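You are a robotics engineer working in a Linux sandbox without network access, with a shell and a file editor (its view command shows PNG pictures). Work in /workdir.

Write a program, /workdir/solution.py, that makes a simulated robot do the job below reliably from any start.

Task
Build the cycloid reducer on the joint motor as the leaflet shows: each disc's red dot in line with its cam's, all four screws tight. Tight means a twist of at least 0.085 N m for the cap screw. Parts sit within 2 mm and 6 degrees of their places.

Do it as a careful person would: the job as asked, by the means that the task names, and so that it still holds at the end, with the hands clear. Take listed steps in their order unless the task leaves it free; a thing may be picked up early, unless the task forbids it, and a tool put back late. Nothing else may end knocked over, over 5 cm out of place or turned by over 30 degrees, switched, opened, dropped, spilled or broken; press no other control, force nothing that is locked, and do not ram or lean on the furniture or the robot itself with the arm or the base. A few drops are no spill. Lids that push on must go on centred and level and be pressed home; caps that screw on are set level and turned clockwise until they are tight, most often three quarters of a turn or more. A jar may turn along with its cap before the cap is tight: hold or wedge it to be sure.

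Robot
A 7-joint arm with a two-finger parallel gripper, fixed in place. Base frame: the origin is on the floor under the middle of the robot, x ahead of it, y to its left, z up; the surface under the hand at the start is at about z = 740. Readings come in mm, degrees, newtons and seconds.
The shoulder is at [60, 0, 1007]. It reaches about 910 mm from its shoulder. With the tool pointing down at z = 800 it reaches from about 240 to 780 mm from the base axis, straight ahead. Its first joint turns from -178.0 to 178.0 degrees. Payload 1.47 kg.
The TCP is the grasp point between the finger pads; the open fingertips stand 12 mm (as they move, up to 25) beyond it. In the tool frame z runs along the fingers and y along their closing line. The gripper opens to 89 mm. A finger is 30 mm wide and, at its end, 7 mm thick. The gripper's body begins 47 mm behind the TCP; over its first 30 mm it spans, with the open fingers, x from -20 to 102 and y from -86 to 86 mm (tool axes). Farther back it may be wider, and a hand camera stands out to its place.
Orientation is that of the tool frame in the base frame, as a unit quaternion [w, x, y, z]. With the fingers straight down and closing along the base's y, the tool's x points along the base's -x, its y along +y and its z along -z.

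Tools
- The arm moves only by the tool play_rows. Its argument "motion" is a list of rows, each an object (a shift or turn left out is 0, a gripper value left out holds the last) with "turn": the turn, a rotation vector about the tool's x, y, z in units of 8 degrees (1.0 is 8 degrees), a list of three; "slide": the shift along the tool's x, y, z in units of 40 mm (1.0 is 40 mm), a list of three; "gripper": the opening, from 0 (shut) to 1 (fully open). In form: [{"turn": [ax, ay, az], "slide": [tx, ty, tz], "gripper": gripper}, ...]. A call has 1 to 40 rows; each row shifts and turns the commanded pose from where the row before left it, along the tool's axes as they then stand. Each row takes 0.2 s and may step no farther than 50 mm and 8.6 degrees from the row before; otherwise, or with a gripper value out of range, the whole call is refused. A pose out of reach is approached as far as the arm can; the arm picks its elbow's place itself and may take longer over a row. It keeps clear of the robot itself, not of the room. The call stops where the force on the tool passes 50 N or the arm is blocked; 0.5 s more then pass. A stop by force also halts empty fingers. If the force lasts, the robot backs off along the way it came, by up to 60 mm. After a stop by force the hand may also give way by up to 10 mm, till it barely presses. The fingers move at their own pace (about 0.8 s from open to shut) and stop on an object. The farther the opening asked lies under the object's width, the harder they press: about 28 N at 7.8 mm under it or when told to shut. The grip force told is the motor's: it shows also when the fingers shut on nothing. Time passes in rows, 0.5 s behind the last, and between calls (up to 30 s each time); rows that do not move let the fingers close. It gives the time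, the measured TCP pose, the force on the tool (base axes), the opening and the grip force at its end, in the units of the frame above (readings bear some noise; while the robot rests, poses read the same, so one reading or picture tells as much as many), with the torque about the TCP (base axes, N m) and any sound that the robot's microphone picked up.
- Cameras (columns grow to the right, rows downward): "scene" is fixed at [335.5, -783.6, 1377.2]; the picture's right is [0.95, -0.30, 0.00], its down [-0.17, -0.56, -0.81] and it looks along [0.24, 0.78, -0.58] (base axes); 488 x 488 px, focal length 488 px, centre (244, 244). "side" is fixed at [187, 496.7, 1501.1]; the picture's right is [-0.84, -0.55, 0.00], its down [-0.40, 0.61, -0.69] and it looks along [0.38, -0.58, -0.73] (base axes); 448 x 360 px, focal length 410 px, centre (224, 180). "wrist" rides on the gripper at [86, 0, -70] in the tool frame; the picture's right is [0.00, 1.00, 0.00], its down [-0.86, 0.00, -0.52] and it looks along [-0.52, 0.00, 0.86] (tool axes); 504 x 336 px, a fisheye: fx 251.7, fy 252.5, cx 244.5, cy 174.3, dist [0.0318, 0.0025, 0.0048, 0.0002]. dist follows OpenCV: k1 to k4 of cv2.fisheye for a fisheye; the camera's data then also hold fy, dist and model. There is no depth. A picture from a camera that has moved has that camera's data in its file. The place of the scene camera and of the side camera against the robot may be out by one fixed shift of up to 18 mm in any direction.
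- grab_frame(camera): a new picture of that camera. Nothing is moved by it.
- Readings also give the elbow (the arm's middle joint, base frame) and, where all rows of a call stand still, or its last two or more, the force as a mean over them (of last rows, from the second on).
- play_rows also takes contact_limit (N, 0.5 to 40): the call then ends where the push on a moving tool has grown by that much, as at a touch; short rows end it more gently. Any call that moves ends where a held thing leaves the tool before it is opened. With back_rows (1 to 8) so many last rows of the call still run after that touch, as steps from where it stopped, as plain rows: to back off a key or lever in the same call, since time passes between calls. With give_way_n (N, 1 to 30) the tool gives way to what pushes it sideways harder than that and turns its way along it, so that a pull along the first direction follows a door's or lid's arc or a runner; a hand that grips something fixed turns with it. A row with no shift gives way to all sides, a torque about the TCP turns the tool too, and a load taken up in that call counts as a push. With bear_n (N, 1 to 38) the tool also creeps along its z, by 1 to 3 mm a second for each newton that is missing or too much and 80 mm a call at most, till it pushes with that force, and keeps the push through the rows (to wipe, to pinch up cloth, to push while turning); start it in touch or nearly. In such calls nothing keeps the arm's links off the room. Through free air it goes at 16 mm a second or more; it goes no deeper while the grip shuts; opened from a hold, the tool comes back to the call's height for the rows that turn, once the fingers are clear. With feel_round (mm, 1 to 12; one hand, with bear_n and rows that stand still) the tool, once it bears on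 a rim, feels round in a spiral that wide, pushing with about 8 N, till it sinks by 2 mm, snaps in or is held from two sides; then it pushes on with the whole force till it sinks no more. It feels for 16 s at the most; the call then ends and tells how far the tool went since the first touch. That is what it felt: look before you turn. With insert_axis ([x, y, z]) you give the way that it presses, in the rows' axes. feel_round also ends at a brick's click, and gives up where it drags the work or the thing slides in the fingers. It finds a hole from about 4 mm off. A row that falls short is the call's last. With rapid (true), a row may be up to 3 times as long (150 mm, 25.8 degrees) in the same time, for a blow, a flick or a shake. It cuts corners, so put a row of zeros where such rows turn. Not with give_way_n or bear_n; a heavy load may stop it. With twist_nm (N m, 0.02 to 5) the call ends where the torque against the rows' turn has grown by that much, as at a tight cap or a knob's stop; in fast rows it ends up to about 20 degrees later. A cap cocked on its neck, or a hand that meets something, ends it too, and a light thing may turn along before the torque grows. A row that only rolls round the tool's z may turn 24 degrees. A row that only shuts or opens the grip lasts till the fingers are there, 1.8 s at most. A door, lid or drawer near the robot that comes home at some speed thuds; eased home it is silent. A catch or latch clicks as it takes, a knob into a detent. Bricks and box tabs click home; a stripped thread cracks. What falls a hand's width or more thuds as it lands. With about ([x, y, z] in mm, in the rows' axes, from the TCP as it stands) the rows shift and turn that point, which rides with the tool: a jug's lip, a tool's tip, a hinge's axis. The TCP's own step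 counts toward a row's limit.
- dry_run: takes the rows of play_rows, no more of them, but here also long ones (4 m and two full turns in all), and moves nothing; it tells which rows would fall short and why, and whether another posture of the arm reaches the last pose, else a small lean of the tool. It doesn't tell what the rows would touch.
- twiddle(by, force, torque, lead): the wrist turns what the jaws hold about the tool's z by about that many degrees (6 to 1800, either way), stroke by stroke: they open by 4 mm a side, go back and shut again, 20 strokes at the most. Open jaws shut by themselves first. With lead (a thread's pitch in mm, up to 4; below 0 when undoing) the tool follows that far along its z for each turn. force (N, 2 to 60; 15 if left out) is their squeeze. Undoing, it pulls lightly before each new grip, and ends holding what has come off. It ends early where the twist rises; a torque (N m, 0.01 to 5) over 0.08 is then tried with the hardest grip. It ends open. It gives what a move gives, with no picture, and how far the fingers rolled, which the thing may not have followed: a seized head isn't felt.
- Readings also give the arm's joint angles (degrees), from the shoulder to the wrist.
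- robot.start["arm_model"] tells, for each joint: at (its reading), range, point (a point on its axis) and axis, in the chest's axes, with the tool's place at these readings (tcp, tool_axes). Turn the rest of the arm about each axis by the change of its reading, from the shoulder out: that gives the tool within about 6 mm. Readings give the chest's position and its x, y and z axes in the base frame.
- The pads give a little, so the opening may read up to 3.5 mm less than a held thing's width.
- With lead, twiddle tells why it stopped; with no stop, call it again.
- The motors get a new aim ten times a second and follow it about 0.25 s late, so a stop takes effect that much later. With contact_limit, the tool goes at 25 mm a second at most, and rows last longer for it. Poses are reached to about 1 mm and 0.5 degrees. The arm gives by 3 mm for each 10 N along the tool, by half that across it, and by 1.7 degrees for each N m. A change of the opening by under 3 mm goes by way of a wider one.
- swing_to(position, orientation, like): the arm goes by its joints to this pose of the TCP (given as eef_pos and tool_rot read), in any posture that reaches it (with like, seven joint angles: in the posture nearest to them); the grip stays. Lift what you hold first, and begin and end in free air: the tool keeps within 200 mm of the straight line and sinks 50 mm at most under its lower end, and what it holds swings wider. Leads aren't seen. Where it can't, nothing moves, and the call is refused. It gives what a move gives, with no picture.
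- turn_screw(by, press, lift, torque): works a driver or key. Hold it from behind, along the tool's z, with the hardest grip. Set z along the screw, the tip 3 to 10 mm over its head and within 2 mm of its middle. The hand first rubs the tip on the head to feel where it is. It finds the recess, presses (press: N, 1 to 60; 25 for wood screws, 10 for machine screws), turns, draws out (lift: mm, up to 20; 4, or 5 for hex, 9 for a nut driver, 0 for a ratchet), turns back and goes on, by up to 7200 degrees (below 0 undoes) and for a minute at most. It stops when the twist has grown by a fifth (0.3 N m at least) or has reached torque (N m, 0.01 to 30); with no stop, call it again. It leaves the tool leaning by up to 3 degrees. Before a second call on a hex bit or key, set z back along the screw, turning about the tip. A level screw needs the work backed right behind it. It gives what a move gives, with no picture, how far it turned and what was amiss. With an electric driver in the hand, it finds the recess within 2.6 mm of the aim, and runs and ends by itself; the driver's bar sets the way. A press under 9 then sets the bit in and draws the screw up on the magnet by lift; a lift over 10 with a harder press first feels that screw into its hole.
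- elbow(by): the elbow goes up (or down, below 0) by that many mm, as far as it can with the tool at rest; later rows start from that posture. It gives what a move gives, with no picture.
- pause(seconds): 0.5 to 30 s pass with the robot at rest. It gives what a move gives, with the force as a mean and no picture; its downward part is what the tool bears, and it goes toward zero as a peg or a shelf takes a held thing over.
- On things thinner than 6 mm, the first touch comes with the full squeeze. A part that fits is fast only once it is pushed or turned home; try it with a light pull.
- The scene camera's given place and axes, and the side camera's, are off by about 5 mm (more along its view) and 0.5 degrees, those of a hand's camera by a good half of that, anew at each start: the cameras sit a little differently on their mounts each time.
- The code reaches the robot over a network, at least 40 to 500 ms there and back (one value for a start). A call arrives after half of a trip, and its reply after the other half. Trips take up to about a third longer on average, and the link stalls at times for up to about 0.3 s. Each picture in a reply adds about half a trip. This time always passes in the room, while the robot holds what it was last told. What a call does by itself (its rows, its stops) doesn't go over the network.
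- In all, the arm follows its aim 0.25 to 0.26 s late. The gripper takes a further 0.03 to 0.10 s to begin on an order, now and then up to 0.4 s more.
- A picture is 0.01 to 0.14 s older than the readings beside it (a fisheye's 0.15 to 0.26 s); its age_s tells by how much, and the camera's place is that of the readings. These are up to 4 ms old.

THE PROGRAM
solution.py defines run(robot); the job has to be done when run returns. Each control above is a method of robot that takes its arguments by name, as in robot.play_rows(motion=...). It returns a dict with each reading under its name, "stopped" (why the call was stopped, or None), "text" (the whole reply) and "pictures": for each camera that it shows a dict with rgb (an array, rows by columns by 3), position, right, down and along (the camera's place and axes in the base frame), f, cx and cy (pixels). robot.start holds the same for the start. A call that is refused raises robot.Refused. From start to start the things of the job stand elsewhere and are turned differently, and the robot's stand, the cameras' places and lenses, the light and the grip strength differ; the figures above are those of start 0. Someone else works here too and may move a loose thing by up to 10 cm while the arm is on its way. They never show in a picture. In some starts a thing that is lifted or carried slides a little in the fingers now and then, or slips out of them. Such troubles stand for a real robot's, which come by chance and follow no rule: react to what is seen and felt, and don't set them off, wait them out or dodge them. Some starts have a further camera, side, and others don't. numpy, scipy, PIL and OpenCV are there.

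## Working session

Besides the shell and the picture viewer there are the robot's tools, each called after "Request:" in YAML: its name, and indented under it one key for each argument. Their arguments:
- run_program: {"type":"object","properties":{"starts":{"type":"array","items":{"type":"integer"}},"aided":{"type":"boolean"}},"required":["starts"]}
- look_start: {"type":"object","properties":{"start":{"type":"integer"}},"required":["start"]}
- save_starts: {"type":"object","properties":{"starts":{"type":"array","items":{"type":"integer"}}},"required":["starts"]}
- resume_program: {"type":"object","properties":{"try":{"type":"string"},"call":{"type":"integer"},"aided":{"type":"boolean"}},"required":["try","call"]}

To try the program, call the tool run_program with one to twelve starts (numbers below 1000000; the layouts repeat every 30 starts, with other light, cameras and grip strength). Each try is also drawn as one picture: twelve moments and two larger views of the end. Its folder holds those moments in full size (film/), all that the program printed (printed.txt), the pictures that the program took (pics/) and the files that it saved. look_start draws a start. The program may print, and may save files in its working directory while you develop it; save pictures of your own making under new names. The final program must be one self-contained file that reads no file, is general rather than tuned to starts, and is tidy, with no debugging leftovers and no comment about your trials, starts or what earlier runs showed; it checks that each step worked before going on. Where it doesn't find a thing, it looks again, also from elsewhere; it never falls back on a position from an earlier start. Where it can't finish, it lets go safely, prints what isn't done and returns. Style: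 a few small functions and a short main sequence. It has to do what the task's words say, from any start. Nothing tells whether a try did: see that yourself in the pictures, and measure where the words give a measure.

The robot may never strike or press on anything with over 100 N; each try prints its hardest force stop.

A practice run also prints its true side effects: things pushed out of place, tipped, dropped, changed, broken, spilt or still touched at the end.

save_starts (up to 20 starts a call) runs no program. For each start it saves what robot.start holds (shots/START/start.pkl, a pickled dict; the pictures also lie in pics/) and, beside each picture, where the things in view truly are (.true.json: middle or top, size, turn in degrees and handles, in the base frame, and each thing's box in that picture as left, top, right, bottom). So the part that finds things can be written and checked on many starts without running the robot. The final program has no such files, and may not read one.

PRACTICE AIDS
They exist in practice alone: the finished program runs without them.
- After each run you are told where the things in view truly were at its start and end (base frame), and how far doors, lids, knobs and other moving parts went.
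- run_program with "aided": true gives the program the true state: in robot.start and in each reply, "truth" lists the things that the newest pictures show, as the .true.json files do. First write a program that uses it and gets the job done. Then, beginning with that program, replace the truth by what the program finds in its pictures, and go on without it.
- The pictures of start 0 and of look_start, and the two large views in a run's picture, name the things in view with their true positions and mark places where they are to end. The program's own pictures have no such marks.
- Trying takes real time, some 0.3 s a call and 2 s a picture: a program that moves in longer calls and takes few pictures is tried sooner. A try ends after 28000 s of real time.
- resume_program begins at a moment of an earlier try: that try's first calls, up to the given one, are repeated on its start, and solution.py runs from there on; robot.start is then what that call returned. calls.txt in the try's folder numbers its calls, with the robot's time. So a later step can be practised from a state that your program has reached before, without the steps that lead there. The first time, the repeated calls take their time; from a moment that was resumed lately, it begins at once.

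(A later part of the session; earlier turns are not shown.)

View /workdir/v/a.png

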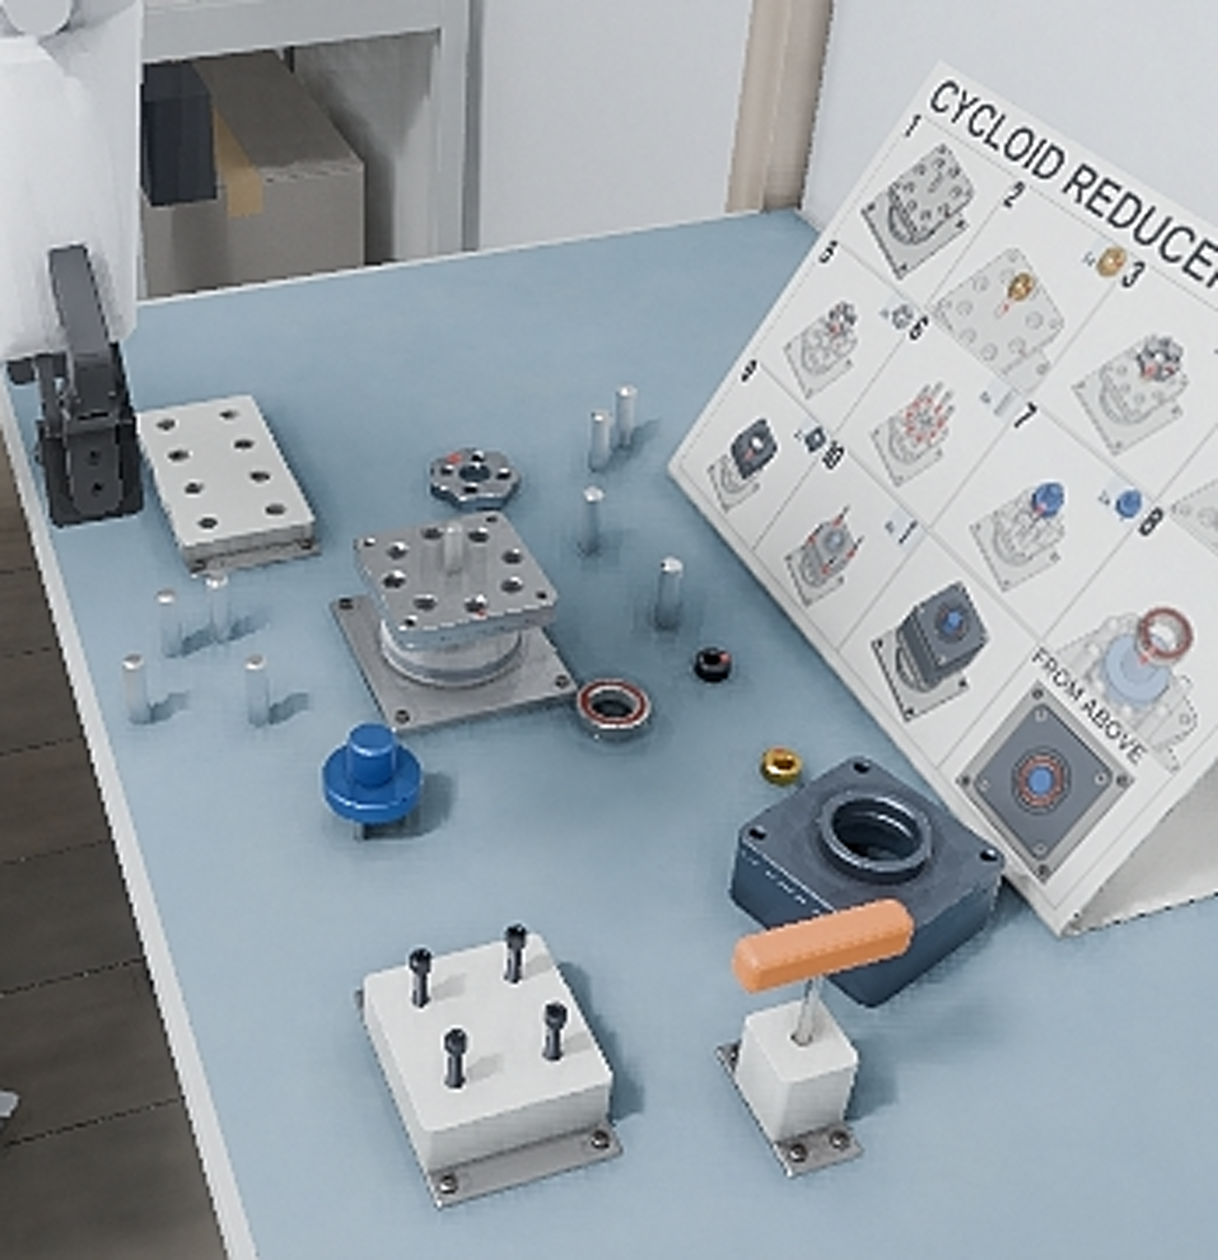

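View /workdir/v/b.png

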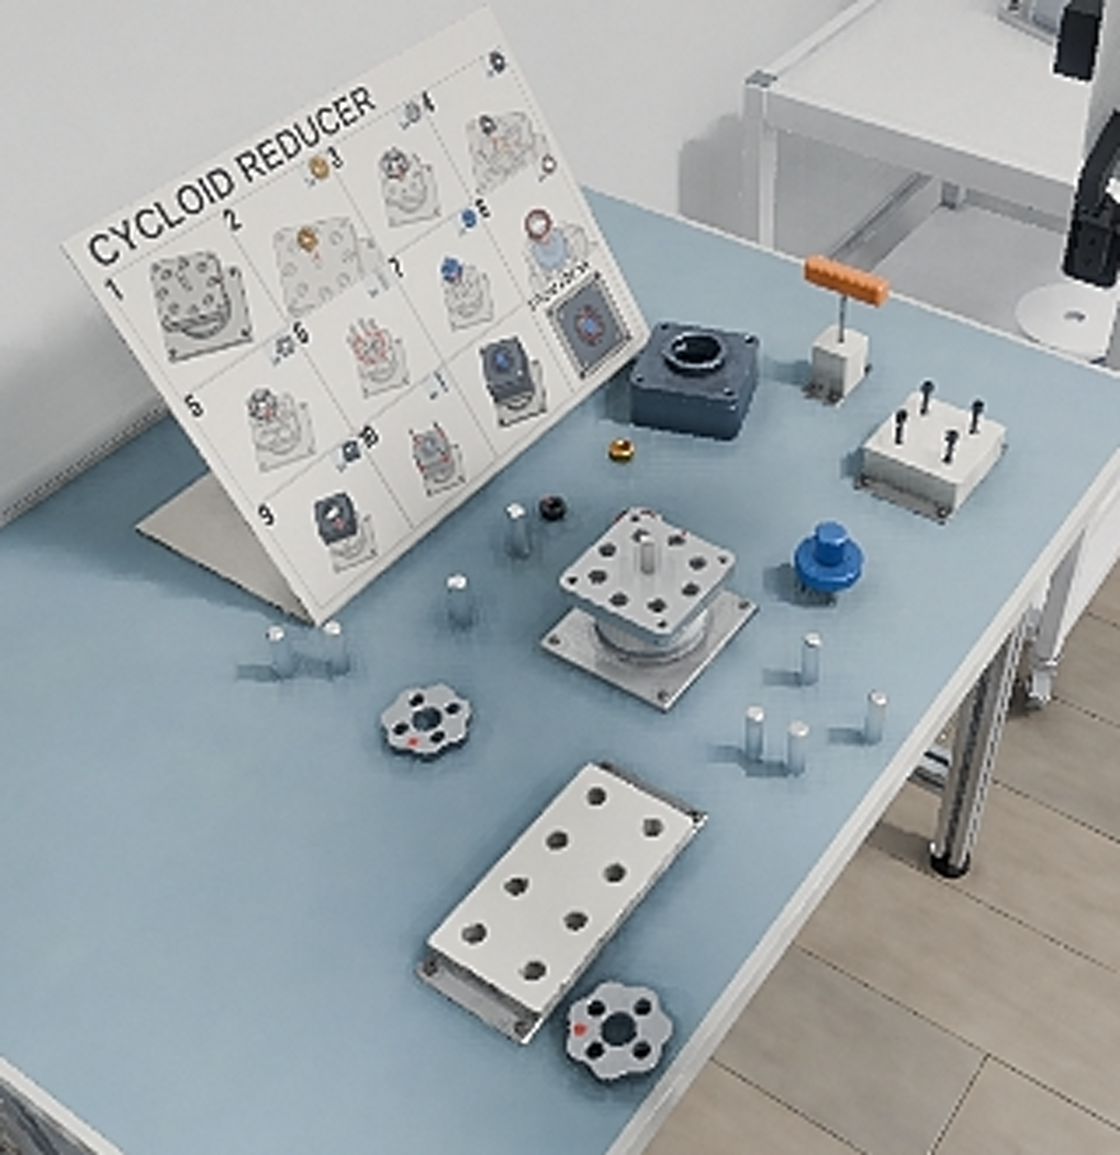

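View /workdir/v/c.png

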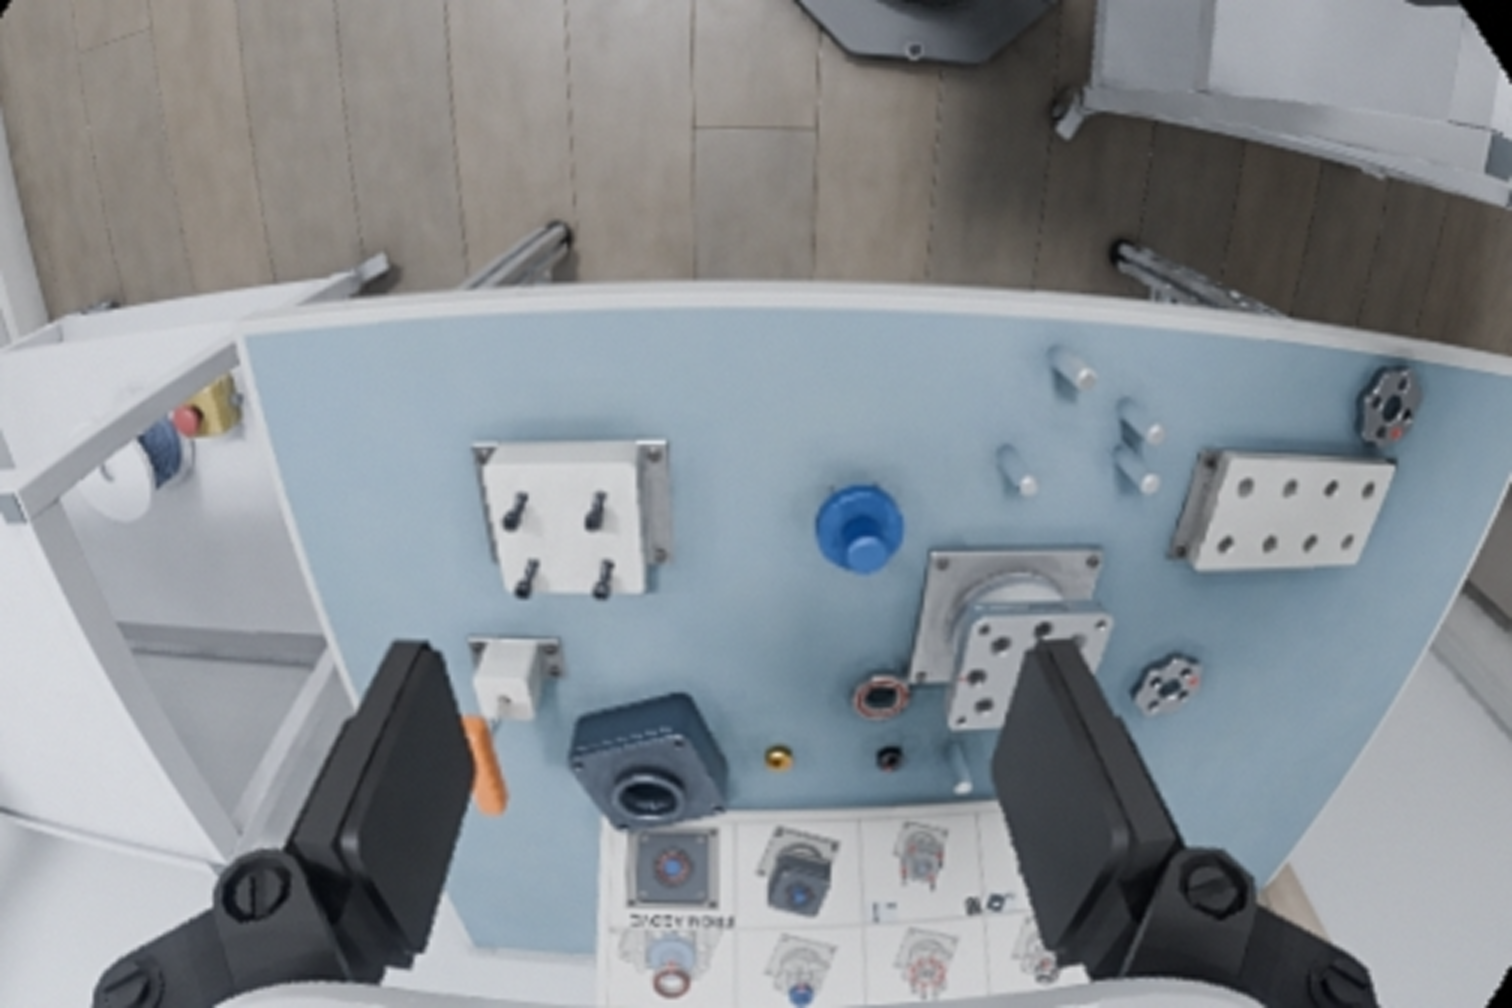

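```bash
cd /workdir; cat > mont.py <<'E'
import cv2, numpy as np, pickle
def mont(ims, cols, size):
    ims=[cv2.resize(i,size,interpolation=cv2.INTER_AREA) for i in ims]
    while len(ims)%cols: ims.append(np.zeros_like(ims[0]))
    return np.vstack([np.hstack(ims[i:i+cols]) for i in range(0,len(ims),cols)])
if __name__=='__main__':
    for c,sz in (('scene',(400,400)),('wrist',(504,336))):
        for part in (0,1):
            ims=[]
            for s in range(part*15,part*15+15):
                im=cv2.imread(f'shots/{s}/pics/000_{c}.png'); cv2.putText(im,str(s),(5,25),0,0.9,(0,0,255),2); ims.append(im)
            cv2.imwrite(f'v/m_{c}{part}.png',mont(ims,4,sz))
E
python3 mont.py; python3 - <<'E'
import json,pickle
for s in range(30):
    st=pickle.load(open(f'/workdir/shots/{s}/start.pkl','rb'))
    T=json.load(open(f'/workdir/shots/{s}/pics/000_scene.true.json'))['things']
    print(s,st['eef_pos'],st['chest position'],[ (c,p['rgb'].shape[:2],p['f']) for c,p in st['pictures'].items()], st['pictures']['scene']['position'])
    print('    ',' '.join(f"{t['name'].split()[-1][:3]}({t['centre'][0]:.0f},{t['centre'][1]:.0f},{t['foot_top_z'][0]:.0f}{',T'+str(t['tilt']) if t['tilt'] else ''})" for t in T))
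E
```

```text
0 [387.8, -252.6, 1052.4] [0.0, -0.1, 1007.1] [('scene', (488, 488), 487.7), ('wrist', (336, 504), 251.7), ('side', (360, 448), 410.4)] [ 335.5 -783.6 1377.2]
     cam(739,-217,740) dis(438,200,740) cam(743,-131,740) dis(681,86,740) rol(795,105,740) rol(724,-2,740) rol(425,-71,740) rol(487,-92,740) rol(484,-15,740) rol(454,-20,740) rol(737,-82,740) rol(766,80,740) fla(524,-180,740) bea(673,-148,740) cov(729,-311,740) scr(544,-367,744)
1 [268.2, 404.2, 1081.1] [0.1, 0.0, 1007.1] [('scene', (488, 488), 451.7), ('wrist', (336, 504), 251.7), ('side', (360, 448), 406.5)] [-307.8  539.  1575.9]
     cam(175,600,740) dis(232,267,740) cam(282,680,740) dis(-32,533,740) rol(359,556,740) rol(332,250,740) rol(279,316,740) rol(109,398,740) rol(222,634,740) rol(251,438,740) rol(109,634,740) rol(484,421,740) fla(607,65,740) bea(425,494,740) cov(533,312,740) scr(503,125,744)
2 [142.5, 396.7, 1122.4] [0.0, 0.1, 1006.9] [('scene', (488, 488), 503.2), ('wrist', (336, 504), 251.7), ('side', (360, 448), 416.7)] [ 177.8 1089.7 1366.6]
     cam(550,217,740) dis(343,713,740) cam(281,204,740) dis(479,546,740) rol(495,359,740) rol(239,380,740) rol(541,433,740) rol(297,344,740) rol(498,463,740) rol(501,298,740) rol(583,495,740) rol(550,579,740) fla(571,276,740) bea(352,201,740) cov(506,74,740) scr(344,33,744)
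3 [249.1, 456.9, 1103.3] [0.1, 0.2, 1007.1] [('scene', (488, 488), 574.1), ('wrist', (336, 504), 251.7), ('side', (360, 448), 418.5)] [ 346.1 -231.3 1523.8]
     cam(311,683,740) dis(413,563,740) cam(403,743,740) dis(172,706,740) rol(429,282,740) rol(389,336,740) rol(401,268,740) rol(329,346,740) rol(343,306,740) rol(337,650,740) rol(491,325,740) rol(245,618,740) fla(479,214,740) bea(602,519,740) cov(600,350,740) scr(609,161,744)
4 [447.8, -39.9, 1034.3] [0.2, -0.1, 1007.0] [('scene', (488, 488), 670.4), ('wrist', (336, 504), 251.7), ('side', (360, 448), 446.2)] [ 137.6  862.8 1675.1]
     cam(439,204,740) dis(636,144,740) cam(527,12,740) dis(457,-45,740) rol(502,235,744) rol(756,164,740) rol(605,306,740) rol(626,40,740) rol(463,267,740) rol(678,260,740) rol(599,258,740) rol(702,73,740) fla(552,-219,740) bea(444,-240,740) cov(678,-213,740) scr(544,-367,744)
5 [424.0, -141.2, 1075.3] [0.0, -0.2, 1006.9] [('scene', (488, 488), 509.5), ('wrist', (336, 504), 251.7), ('side', (360, 448), 360.2)] [ 219.   466.1 1512.5]
     cam(748,-187,740) dis(518,-21,740) cam(804,-163,740) dis(747,32,740) rol(604,258,738,T90) rol(665,299,740) rol(483,32,740) rol(499,-106,740) rol(667,15,740) rol(641,346,740) rol(743,325,740) rol(494,291,740) fla(787,-339,740) bea(787,-72,740) cov(510,-457,740) scr(594,-367,744)
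6 [241.1, 377.3, 1053.8] [-0.2, -0.0, 1007.3] [('scene', (488, 488), 466.6), ('wrist', (336, 504), 251.7), ('side', (360, 448), 396.5)] [ 467.9 -277.9 1475.2]
     cam(264,279,740) dis(-15,605,740) cam(528,293,740) dis(211,571,740) rol(259,510,740) rol(244,344,740) rol(455,325,740) rol(303,484,740) rol(314,719,740) rol(278,317,740) rol(267,650,740) rol(370,461,740) fla(340,234,740) bea(412,295,740) cov(492,409,740) scr(503,125,744)
7 [379.9, 95.0, 1076.5] [0.1, 0.1, 1007.1] [('scene', (488, 488), 522.1), ('wrist', (336, 504), 251.7), ('side', (360, 448), 494.5)] [  67.8 -694.7 1417.7]
     cam(384,160,740) dis(637,-161,740) cam(538,-277,740) dis(400,296,740) rol(597,16,739,T90) rol(582,56,739,T90) rol(379,46,740) rol(491,264,740) rol(573,309,740) rol(640,94,740) rol(576,212,740) rol(658,138,740) fla(416,-220,740) bea(433,-451,740) cov(414,-56,740) scr(494,-367,744)
8 [404.9, 224.4, 1028.6] [-0.1, -0.2, 1006.9] [('scene', (488, 488), 489.2), ('wrist', (336, 504), 251.7), ('side', (360, 448), 494.5)] [ 385.4 -665.2 1552.7]
     cam(781,-93,740) dis(646,174,740) cam(711,30,740) dis(799,249,740) rol(446,223,740) rol(587,256,740) rol(451,-143,740) rol(710,-58,740) rol(437,72,740) rol(426,104,740) rol(746,42,740) rol(440,176,740) fla(486,-93,740) bea(487,-2,740) cov(701,-202,740) scr(544,-367,744)
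9 [398.0, 308.5, 1050.0] [-0.1, -0.0, 1007.1] [('scene', (488, 488), 670.4), ('wrist', (336, 504), 251.7), ('side', (360, 448), 379.2)] [-559.3  924.5 1642.6]
     cam(499,423,740) dis(-10,562,740) cam(327,218,740) dis(114,609,740) rol(119,750,740) rol(275,479,740) rol(261,301,740) rol(303,277,740) rol(235,405,740) rol(208,365,740) rol(256,207,740) rol(243,570,740) fla(398,178,740) bea(312,592,740) cov(496,255,740) scr(503,125,744)
10 [406.5, -77.1, 1087.6] [-0.2, 0.0, 1007.0] [('scene', (488, 488), 478.6), ('wrist', (336, 504), 251.7), ('side', (360, 448), 419.2)] [ 389.9 -512.6 1619.7]
     cam(536,-114,740) dis(825,124,740) cam(684,40,740) dis(789,251,740) rol(548,22,739,T90) rol(513,265,740) rol(693,151,740) rol(707,239,740) rol(541,-47,740) rol(798,-161,740) rol(513,20,740) rol(492,190,740) fla(596,-205,740) bea(502,-248,740) cov(716,-200,740) scr(594,-367,744)
11 [413.9, 62.8, 1044.1] [-0.0, 0.0, 1006.7] [('scene', (488, 488), 461.3), ('wrist', (336, 504), 251.7), ('side', (360, 448), 494.5)] [  31.6  601.9 1357.3]
     cam(556,68,740) dis(747,210,740) cam(550,16,740) dis(601,201,740) rol(417,-9,740) rol(372,-92,740) rol(511,-160,740) rol(543,-219,740) rol(627,324,740) rol(673,16,740) rol(473,-18,740) rol(643,-26,740) fla(431,-115,740) bea(384,-289,740) cov(666,-300,740) scr(494,-367,744)
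12 [277.9, -409.4, 1121.9] [-0.0, -0.1, 1006.8] [('scene', (488, 488), 492.7), ('wrist', (336, 504), 251.7), ('side', (360, 448), 494.5)] [ 368.2 -585.2 1671.4]
     cam(632,-167,740) dis(731,-52,740) cam(783,207,740) dis(651,257,740) rol(615,86,740) rol(652,155,740) rol(498,252,739,T96) rol(672,116,740) rol(799,-88,740) rol(718,112,740) rol(465,49,740) rol(542,286,740) fla(565,-470,740) bea(459,-62,740) cov(715,-231,740) scr(544,-367,744)
13 [387.5, 367.2, 1073.8] [-0.2, -0.1, 1007.1] [('scene', (488, 488), 482.3), ('wrist', (336, 504), 251.7), ('side', (360, 448), 396.9)] [-240.2  710.3 1496.7]
     cam(405,274,740) dis(352,734,740) cam(460,533,740) dis(246,760,740) rol(279,662,740) rol(378,580,740) rol(239,403,740) rol(56,641,740) rol(151,485,740) rol(283,443,740) rol(256,481,740) rol(393,358,740) fla(563,345,740) bea(485,611,740) cov(511,449,740) scr(538,231,744)
14 [372.2, 382.6, 1063.0] [0.1, -0.1, 1007.0] [('scene', (488, 488), 527.6), ('wrist', (336, 504), 251.7), ('side', (360, 448), 405.8)] [-182.1  675.1 1530.4]
     cam(488,412,740) dis(422,619,740) cam(564,470,740) dis(272,776,740) rol(544,421,740) rol(159,777,740) rol(471,258,740) rol(358,542,740) rol(150,657,738,T90) rol(293,586,740) rol(445,695,740) rol(284,693,740) fla(643,463,740) bea(529,346,740) cov(370,363,740) scr(609,231,744)
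15 [420.7, -100.0, 1023.9] [-0.0, -0.1, 1007.1] [('scene', (488, 488), 450.4), ('wrist', (336, 504), 251.7), ('side', (360, 448), 445.5)] [ 424.7  738.  1369.4]
     cam(462,295,740) dis(749,135,740) cam(764,-188,740) dis(641,68,740) rol(647,235,740) rol(586,306,740) rol(408,-39,740) rol(734,3,740) rol(771,-14,740) rol(647,-221,740) rol(624,0,740) rol(459,57,740) fla(497,-28,740) bea(534,-209,740) cov(704,-310,740) scr(544,-367,744)
16 [409.8, -99.5, 1098.8] [-0.1, 0.0, 1006.9] [('scene', (488, 488), 534.4), ('wrist', (336, 504), 251.7), ('side', (360, 448), 494.5)] [ -30.6  673.7 1386.6]
     cam(418,193,740) dis(629,45,740) cam(656,-36,740) dis(351,427,740) rol(672,305,740) rol(501,470,740) rol(329,495,740) rol(369,263,740) rol(500,238,740) rol(699,48,740) rol(657,127,740) rol(423,35,740) fla(379,-35,740) bea(384,99,740) cov(573,-74,740) scr(444,-167,744)
17 [140.0, 369.1, 1107.7] [-0.1, -0.1, 1007.2] [('scene', (488, 488), 472.0), ('wrist', (336, 504), 251.7), ('side', (360, 448), 494.5)] [ 382.  -259.1 1629.2]
     cam(569,356,740) dis(308,251,740) cam(411,318,740) dis(313,507,740) rol(94,693,740) rol(273,543,740) rol(24,462,740) rol(402,457,740) rol(222,357,740) rol(455,495,740) rol(243,501,740) rol(480,433,740) fla(370,176,740) bea(566,1,740) cov(508,273,740) scr(503,125,744)
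18 [433.2, 137.3, 1047.1] [-0.1, 0.1, 1007.2] [('scene', (488, 488), 503.9), ('wrist', (336, 504), 251.7), ('side', (360, 448), 412.9)] [-390.1  589.8 1407.9]
     cam(51,517,740) dis(527,465,740) cam(321,496,740) dis(313,611,740) rol(152,396,740) rol(269,547,740) rol(220,339,740) rol(474,269,740) rol(309,409,738,T90) rol(110,596,740) rol(298,311,740) rol(275,289,740) fla(421,142,740) bea(379,232,740) cov(620,304,740) scr(573,125,744)
19 [355.1, -375.0, 1041.3] [0.1, 0.0, 1007.0] [('scene', (488, 488), 465.7), ('wrist', (336, 504), 251.7), ('side', (360, 448), 404.0)] [ 123.6  394.1 1493.3]
     cam(614,-220,740) dis(568,-18,740) cam(867,-56,740) dis(490,184,740) rol(864,118,740) rol(768,37,740) rol(610,-178,740) rol(767,-101,740) rol(560,277,740) rol(809,-27,740) rol(735,91,740) rol(577,-112,740) fla(509,-180,740) bea(482,-14,740) cov(785,-180,740) scr(594,-367,744)
20 [432.2, 309.2, 1110.5] [-0.2, 0.1, 1007.0] [('scene', (488, 488), 670.4), ('wrist', (336, 504), 251.7), ('side', (360, 448), 431.6)] [ 149.1 -829.4 1713. ]
     cam(748,-162,740) dis(814,-87,740) cam(790,329,740) dis(485,120,740) rol(606,296,740) rol(677,55,740) rol(848,112,740) rol(757,41,740) rol(692,223,740) rol(705,112,740) rol(805,-7,740) rol(756,-39,740) fla(673,-183,740) bea(799,-237,740) cov(529,-78,740) scr(594,-367,744)
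21 [417.8, 54.6, 1095.0] [0.3, 0.1, 1007.2] [('scene', (488, 488), 491.0), ('wrist', (336, 504), 251.7), ('side', (360, 448), 400.0)] [ -47.3  703.6 1630.9]
     cam(515,581,740) dis(346,710,740) cam(245,375,740) dis(191,729,740) rol(271,620,740) rol(455,566,740) rol(252,558,740) rol(310,568,740) rol(520,492,740) rol(540,393,740) rol(349,487,740) rol(473,501,740) fla(594,460,740) bea(344,326,740) cov(676,331,740) scr(609,161,744)
22 [384.9, 71.0, 1060.6] [0.3, -0.0, 1007.0] [('scene', (488, 488), 453.0), ('wrist', (336, 504), 251.7), ('side', (360, 448), 398.8)] [-406.1  721.3 1366.9]
     cam(476,400,740) dis(253,602,740) cam(297,542,740) dis(-31,523,740) rol(257,738,740) rol(241,315,740) rol(325,571,740) rol(184,337,740) rol(275,274,740) rol(393,600,740) rol(428,433,740) rol(138,357,740) fla(401,511,740) bea(350,228,740) cov(507,273,740) scr(503,125,744)
23 [381.9, 373.4, 1086.0] [0.1, -0.0, 1007.0] [('scene', (488, 488), 521.7), ('wrist', (336, 504), 251.7), ('side', (360, 448), 494.5)] [-267.1  366.3 1627.5]
     cam(172,778,740) dis(426,514,740) cam(388,653,740) dis(215,644,740) rol(281,680,740) rol(83,457,740) rol(96,667,740) rol(523,539,740) rol(249,403,740) rol(336,202,740) rol(409,609,740) rol(456,328,740) fla(150,396,740) bea(285,587,740) cov(548,311,740) scr(538,161,744)
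24 [374.2, 114.8, 1125.8] [0.1, -0.1, 1006.9] [('scene', (488, 488), 473.3), ('wrist', (336, 504), 251.7), ('side', (360, 448), 494.5)] [-233.5  776.8 1588.1]
     cam(375,310,740) dis(462,551,740) cam(166,689,740) dis(266,349,740) rol(197,325,740) rol(168,421,740) rol(300,294,740) rol(462,452,740) rol(80,460,740) rol(52,683,740) rol(248,524,740) rol(-18,596,740) fla(359,229,740) bea(291,595,740) cov(580,377,740) scr(503,196,744)
25 [390.5, 248.3, 1046.3] [0.2, 0.1, 1007.0] [('scene', (488, 488), 670.4), ('wrist', (336, 504), 251.7), ('side', (360, 448), 494.5)] [ 364.8 -669.8 1553.2]
     cam(341,552,740) dis(475,509,740) cam(267,379,740) dis(237,704,740) rol(281,457,740) rol(218,340,740) rol(308,642,740) rol(252,303,740) rol(-7,593,740) rol(137,630,740) rol(103,455,740) rol(29,644,740) fla(334,315,740) bea(426,287,740) cov(597,340,740) scr(538,161,744)
26 [9.6, 359.4, 1055.9] [0.1, 0.1, 1007.0] [('scene', (488, 488), 481.9), ('wrist', (336, 504), 251.7), ('side', (360, 448), 418.2)] [-346.9  745.9 1400. ]
     cam(371,550,740) dis(60,528,740) cam(447,475,740) dis(220,740,740) rol(368,613,740) rol(161,384,740) rol(483,514,740) rol(383,197,740) rol(194,651,740) rol(167,601,740) rol(390,272,740) rol(347,294,740) fla(543,16,740) bea(443,252,740) cov(624,303,740) scr(573,125,744)
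27 [404.8, 224.2, 1070.4] [0.3, -0.1, 1006.8] [('scene', (488, 488), 570.0), ('wrist', (336, 504), 251.7), ('side', (360, 448), 459.0)] [-432.9  632.8 1380.9]
     cam(210,505,740) dis(81,659,740) cam(300,620,740) dis(428,519,740) rol(280,495,740) rol(384,468,740) rol(254,442,740) rol(106,364,740) rol(265,686,740) rol(268,224,740) rol(192,315,740) rol(230,234,740) fla(486,453,740) bea(653,281,740) cov(472,280,740) scr(503,125,744)
28 [283.9, 311.3, 1034.5] [-0.1, 0.0, 1007.1] [('scene', (488, 488), 558.0), ('wrist', (336, 504), 251.7), ('side', (360, 448), 386.5)] [ 422.2 -279.4 1495.6]
     cam(274,669,740) dis(87,605,740) cam(557,424,740) dis(358,335,740) rol(264,741,740) rol(435,284,740) rol(396,666,740) rol(400,578,740) rol(357,487,740) rol(459,524,740) rol(309,714,740) rol(369,712,740) fla(413,227,740) bea(590,295,740) cov(682,362,740) scr(609,161,744)
29 [390.9, 247.8, 1091.2] [0.0, -0.0, 1007.2] [('scene', (488, 488), 573.8), ('wrist', (336, 504), 251.7), ('side', (360, 448), 430.4)] [ 163.3 -669.3 1933.6]
     cam(520,-122,740) dis(533,-16,740) cam(698,31,740) dis(718,197,740) rol(701,271,740) rol(698,82,740) rol(565,-147,740) rol(749,3,740) rol(471,172,740) rol(509,178,740) rol(605,-163,740) rol(495,89,740) fla(561,-235,740) bea(823,3,740) cov(737,-214,740) scr(594,-367,744)
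```

View /workdir/v/m_scene0.png

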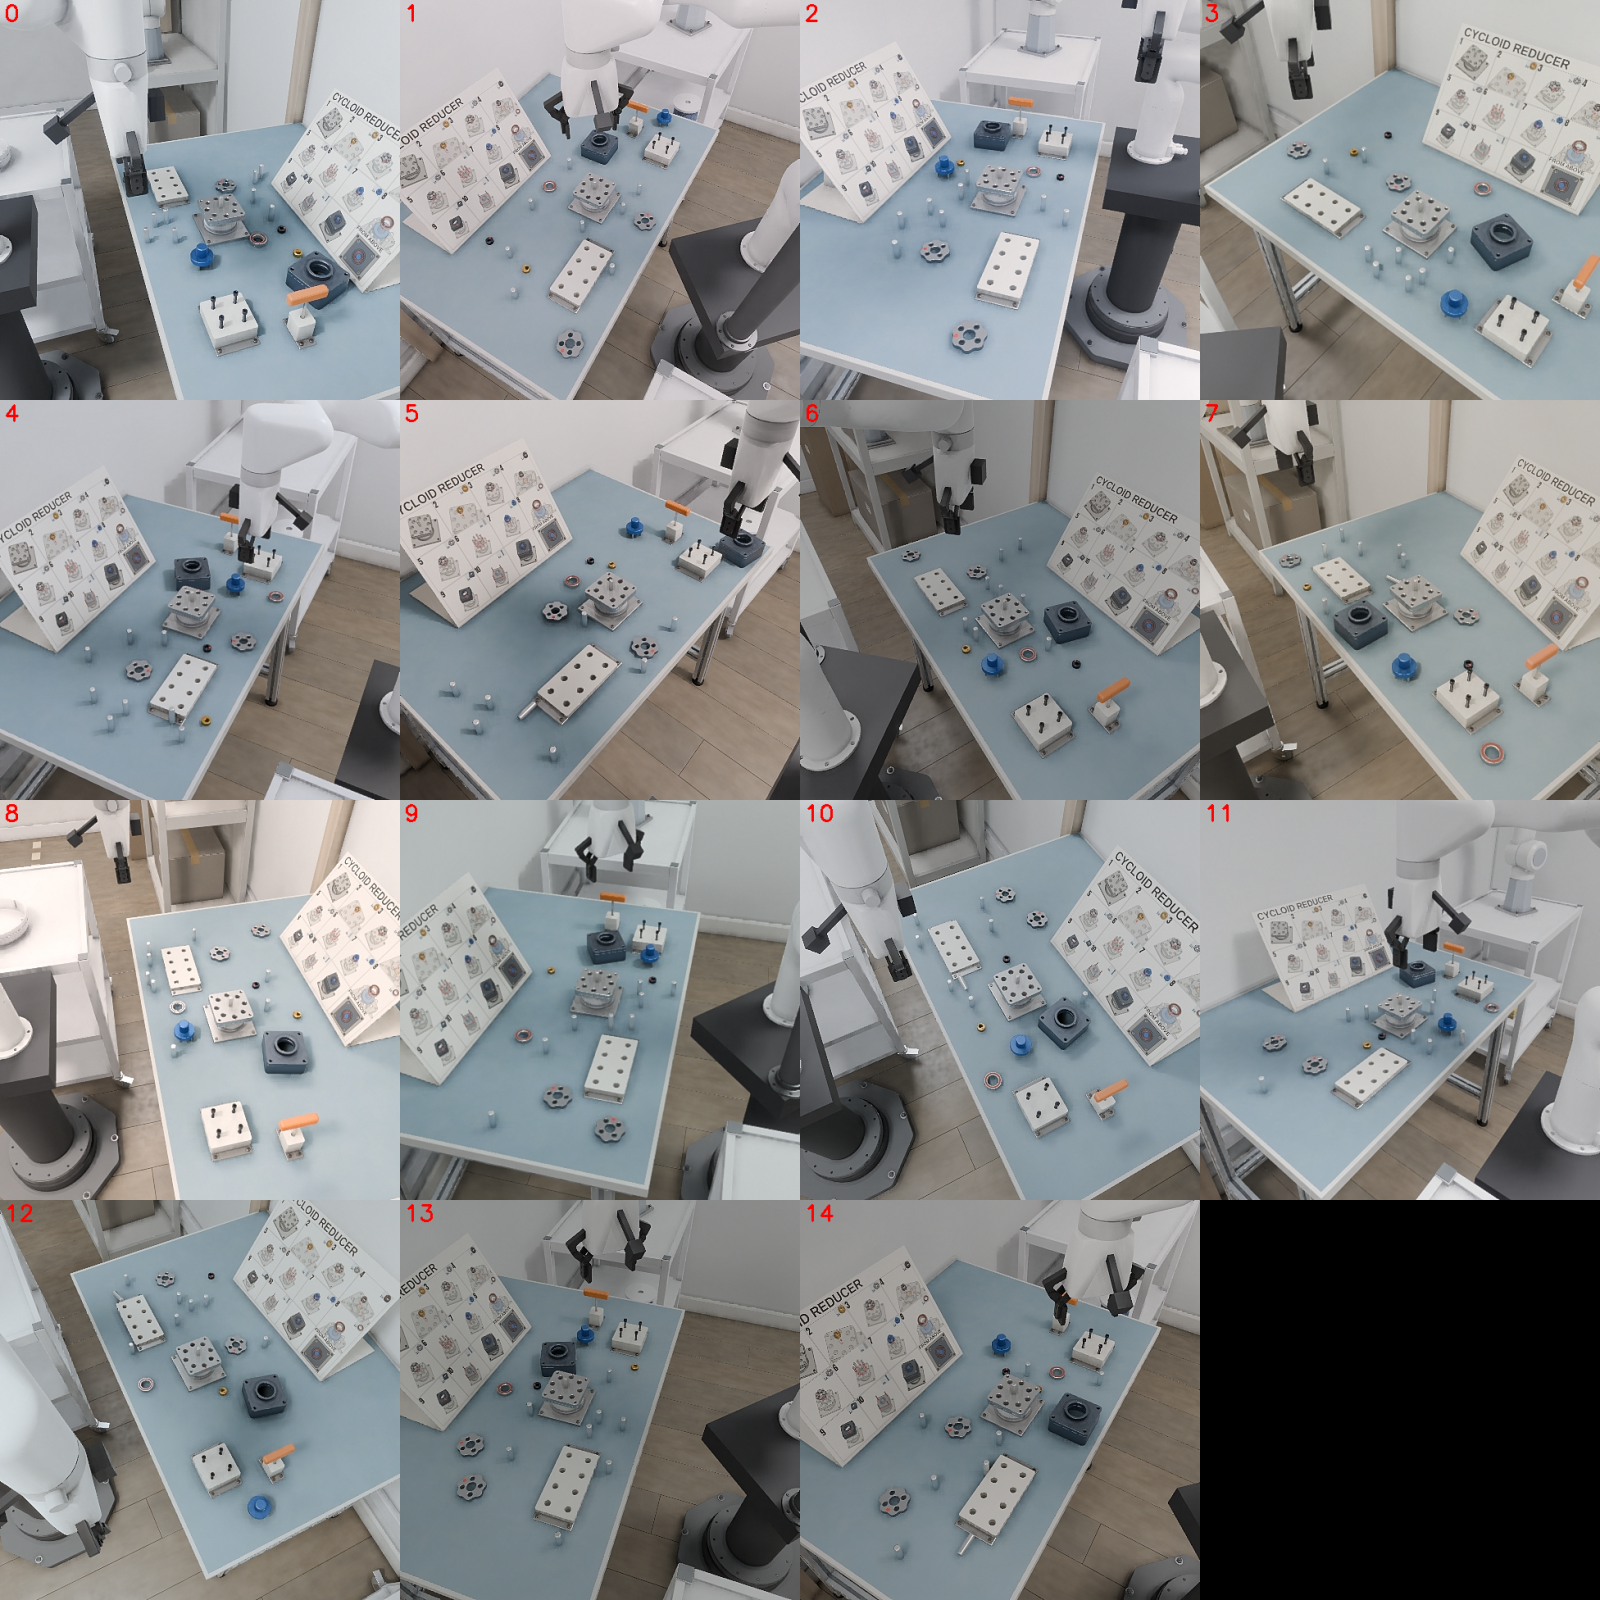

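View /workdir/v/m_wrist1.png

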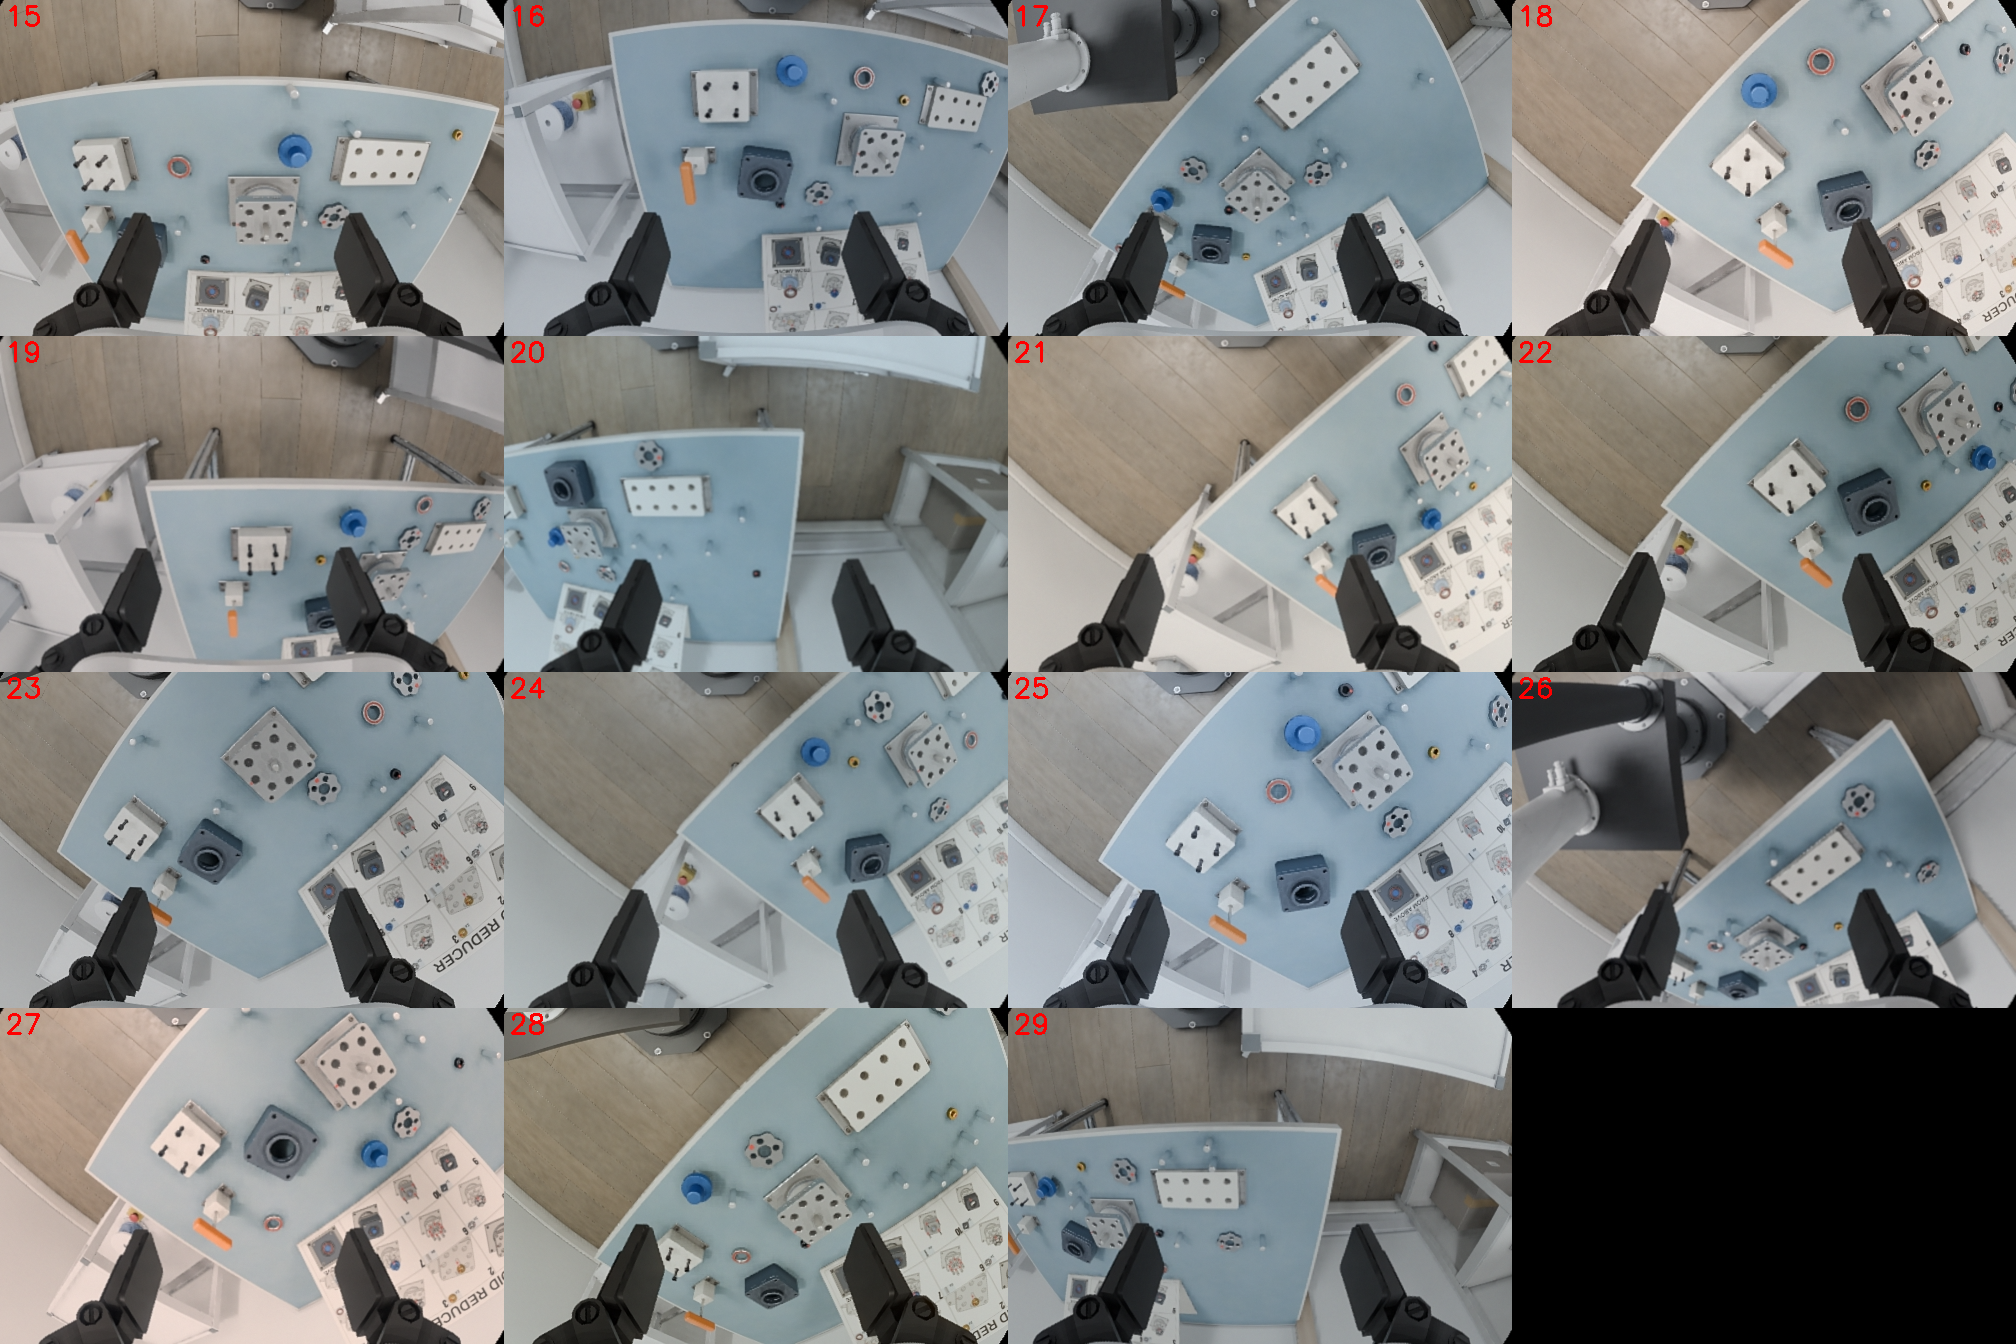

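```bash
cd /workdir; cat > lib0.py <<'E'
import numpy as np, cv2, pickle, time
from scipy.spatial.transform import Rotation as Rot
def pose(r):
    q=r['tool_rot']; return np.array(r['eef_pos'],float), Rot.from_quat([q[1],q[2],q[3],q[0]]).as_matrix()
def down(yaw, pitch=0):
    return Rot.from_euler('z',yaw,degrees=True).as_matrix()@np.diag([-1.,1,-1])@Rot.from_euler('y',pitch,degrees=True).as_matrix()
def rows_to(p0,R0,p1,R1,step=45,ang=8):
    rv=Rot.from_matrix(R0.T@R1).as_rotvec()
    n=int(max(1,np.ceil(np.linalg.norm(p1-p0)/step),np.ceil(np.degrees(np.linalg.norm(rv))/ang)))
    rows=[];R=R0
    for i in range(n):
        rows.append(dict(slide=list(R.T@(p1-p0)/n/40),turn=list(np.degrees(rv)/n/8)))
        R=R@Rot.from_rotvec(rv/n).as_matrix()
    return rows
class A:
    def __init__(s,robot): s.r=robot; s.last=robot.start; s.shots=[]
    def play(s,rows,**k):
        for i in range(0,len(rows),40):
            s.last=s.r.play_rows(motion=rows[i:i+40],**k)
        return s.last
    def move(s,p,R,grip=None,step=45,**k):
        p0,R0=pose(s.last); rows=rows_to(p0,R0,np.array(p,float),R,step)
        if grip is not None: rows[0]['gripper']=grip
        r=s.play(rows,**k); p1,R1=pose(r)
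        print('move',np.round(p,1),'err',np.round(p1-p,2),np.round(np.degrees(Rot.from_matrix(R1@R.T).as_rotvec()),2),'t',r['t'],r['stopped'],r['force'],r['joint angles'])
        return r
    def shot(s,cam='wrist'):
        r=s.r.grab_frame(camera=cam); s.shots.append(r); return r
    def save(s): pickle.dump(s.shots,open('shots.pkl','wb'))
E
cat lib0.py > solution.py; cat >> solution.py <<'E'
def run(robot):
    a=A(robot)
    print([m for m in dir(robot) if not m.startswith('_')])
    t0=time.time()
    r=a.move([560,-60,1000],down(0)); print(r['text']); print(r.keys(), r['pictures'].keys())
    r=a.shot(); print(r['text']); print(r.keys(), r['pictures'].keys()); print(r.get('truth'))
    for y in (-150,-50,50):
        a.move([770,y,900],down(0,-10)); a.shot()
        a.move([790,y,980],down(0,-15)); a.shot()
    a.move([600,-70,900],down(0)); a.shot()
    for yaw in (0,90,0,-90):
        a.move([600,-70,860],down(yaw)); a.shot()
    a.move([600,-70,900],down(0))
    for p in ([681,86,800],[743,-131,815],[739,-217,815],[673,-148,815],[524,-180,830],[729,-311,840],[524,-387,840],[660,-410,900]):
        a.move([p[0],p[1],900],down(0)); a.move(p,down(0)); a.shot(); a.move([p[0],p[1],900],down(0))
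    a.save()
E
```

```text
(no output)
```

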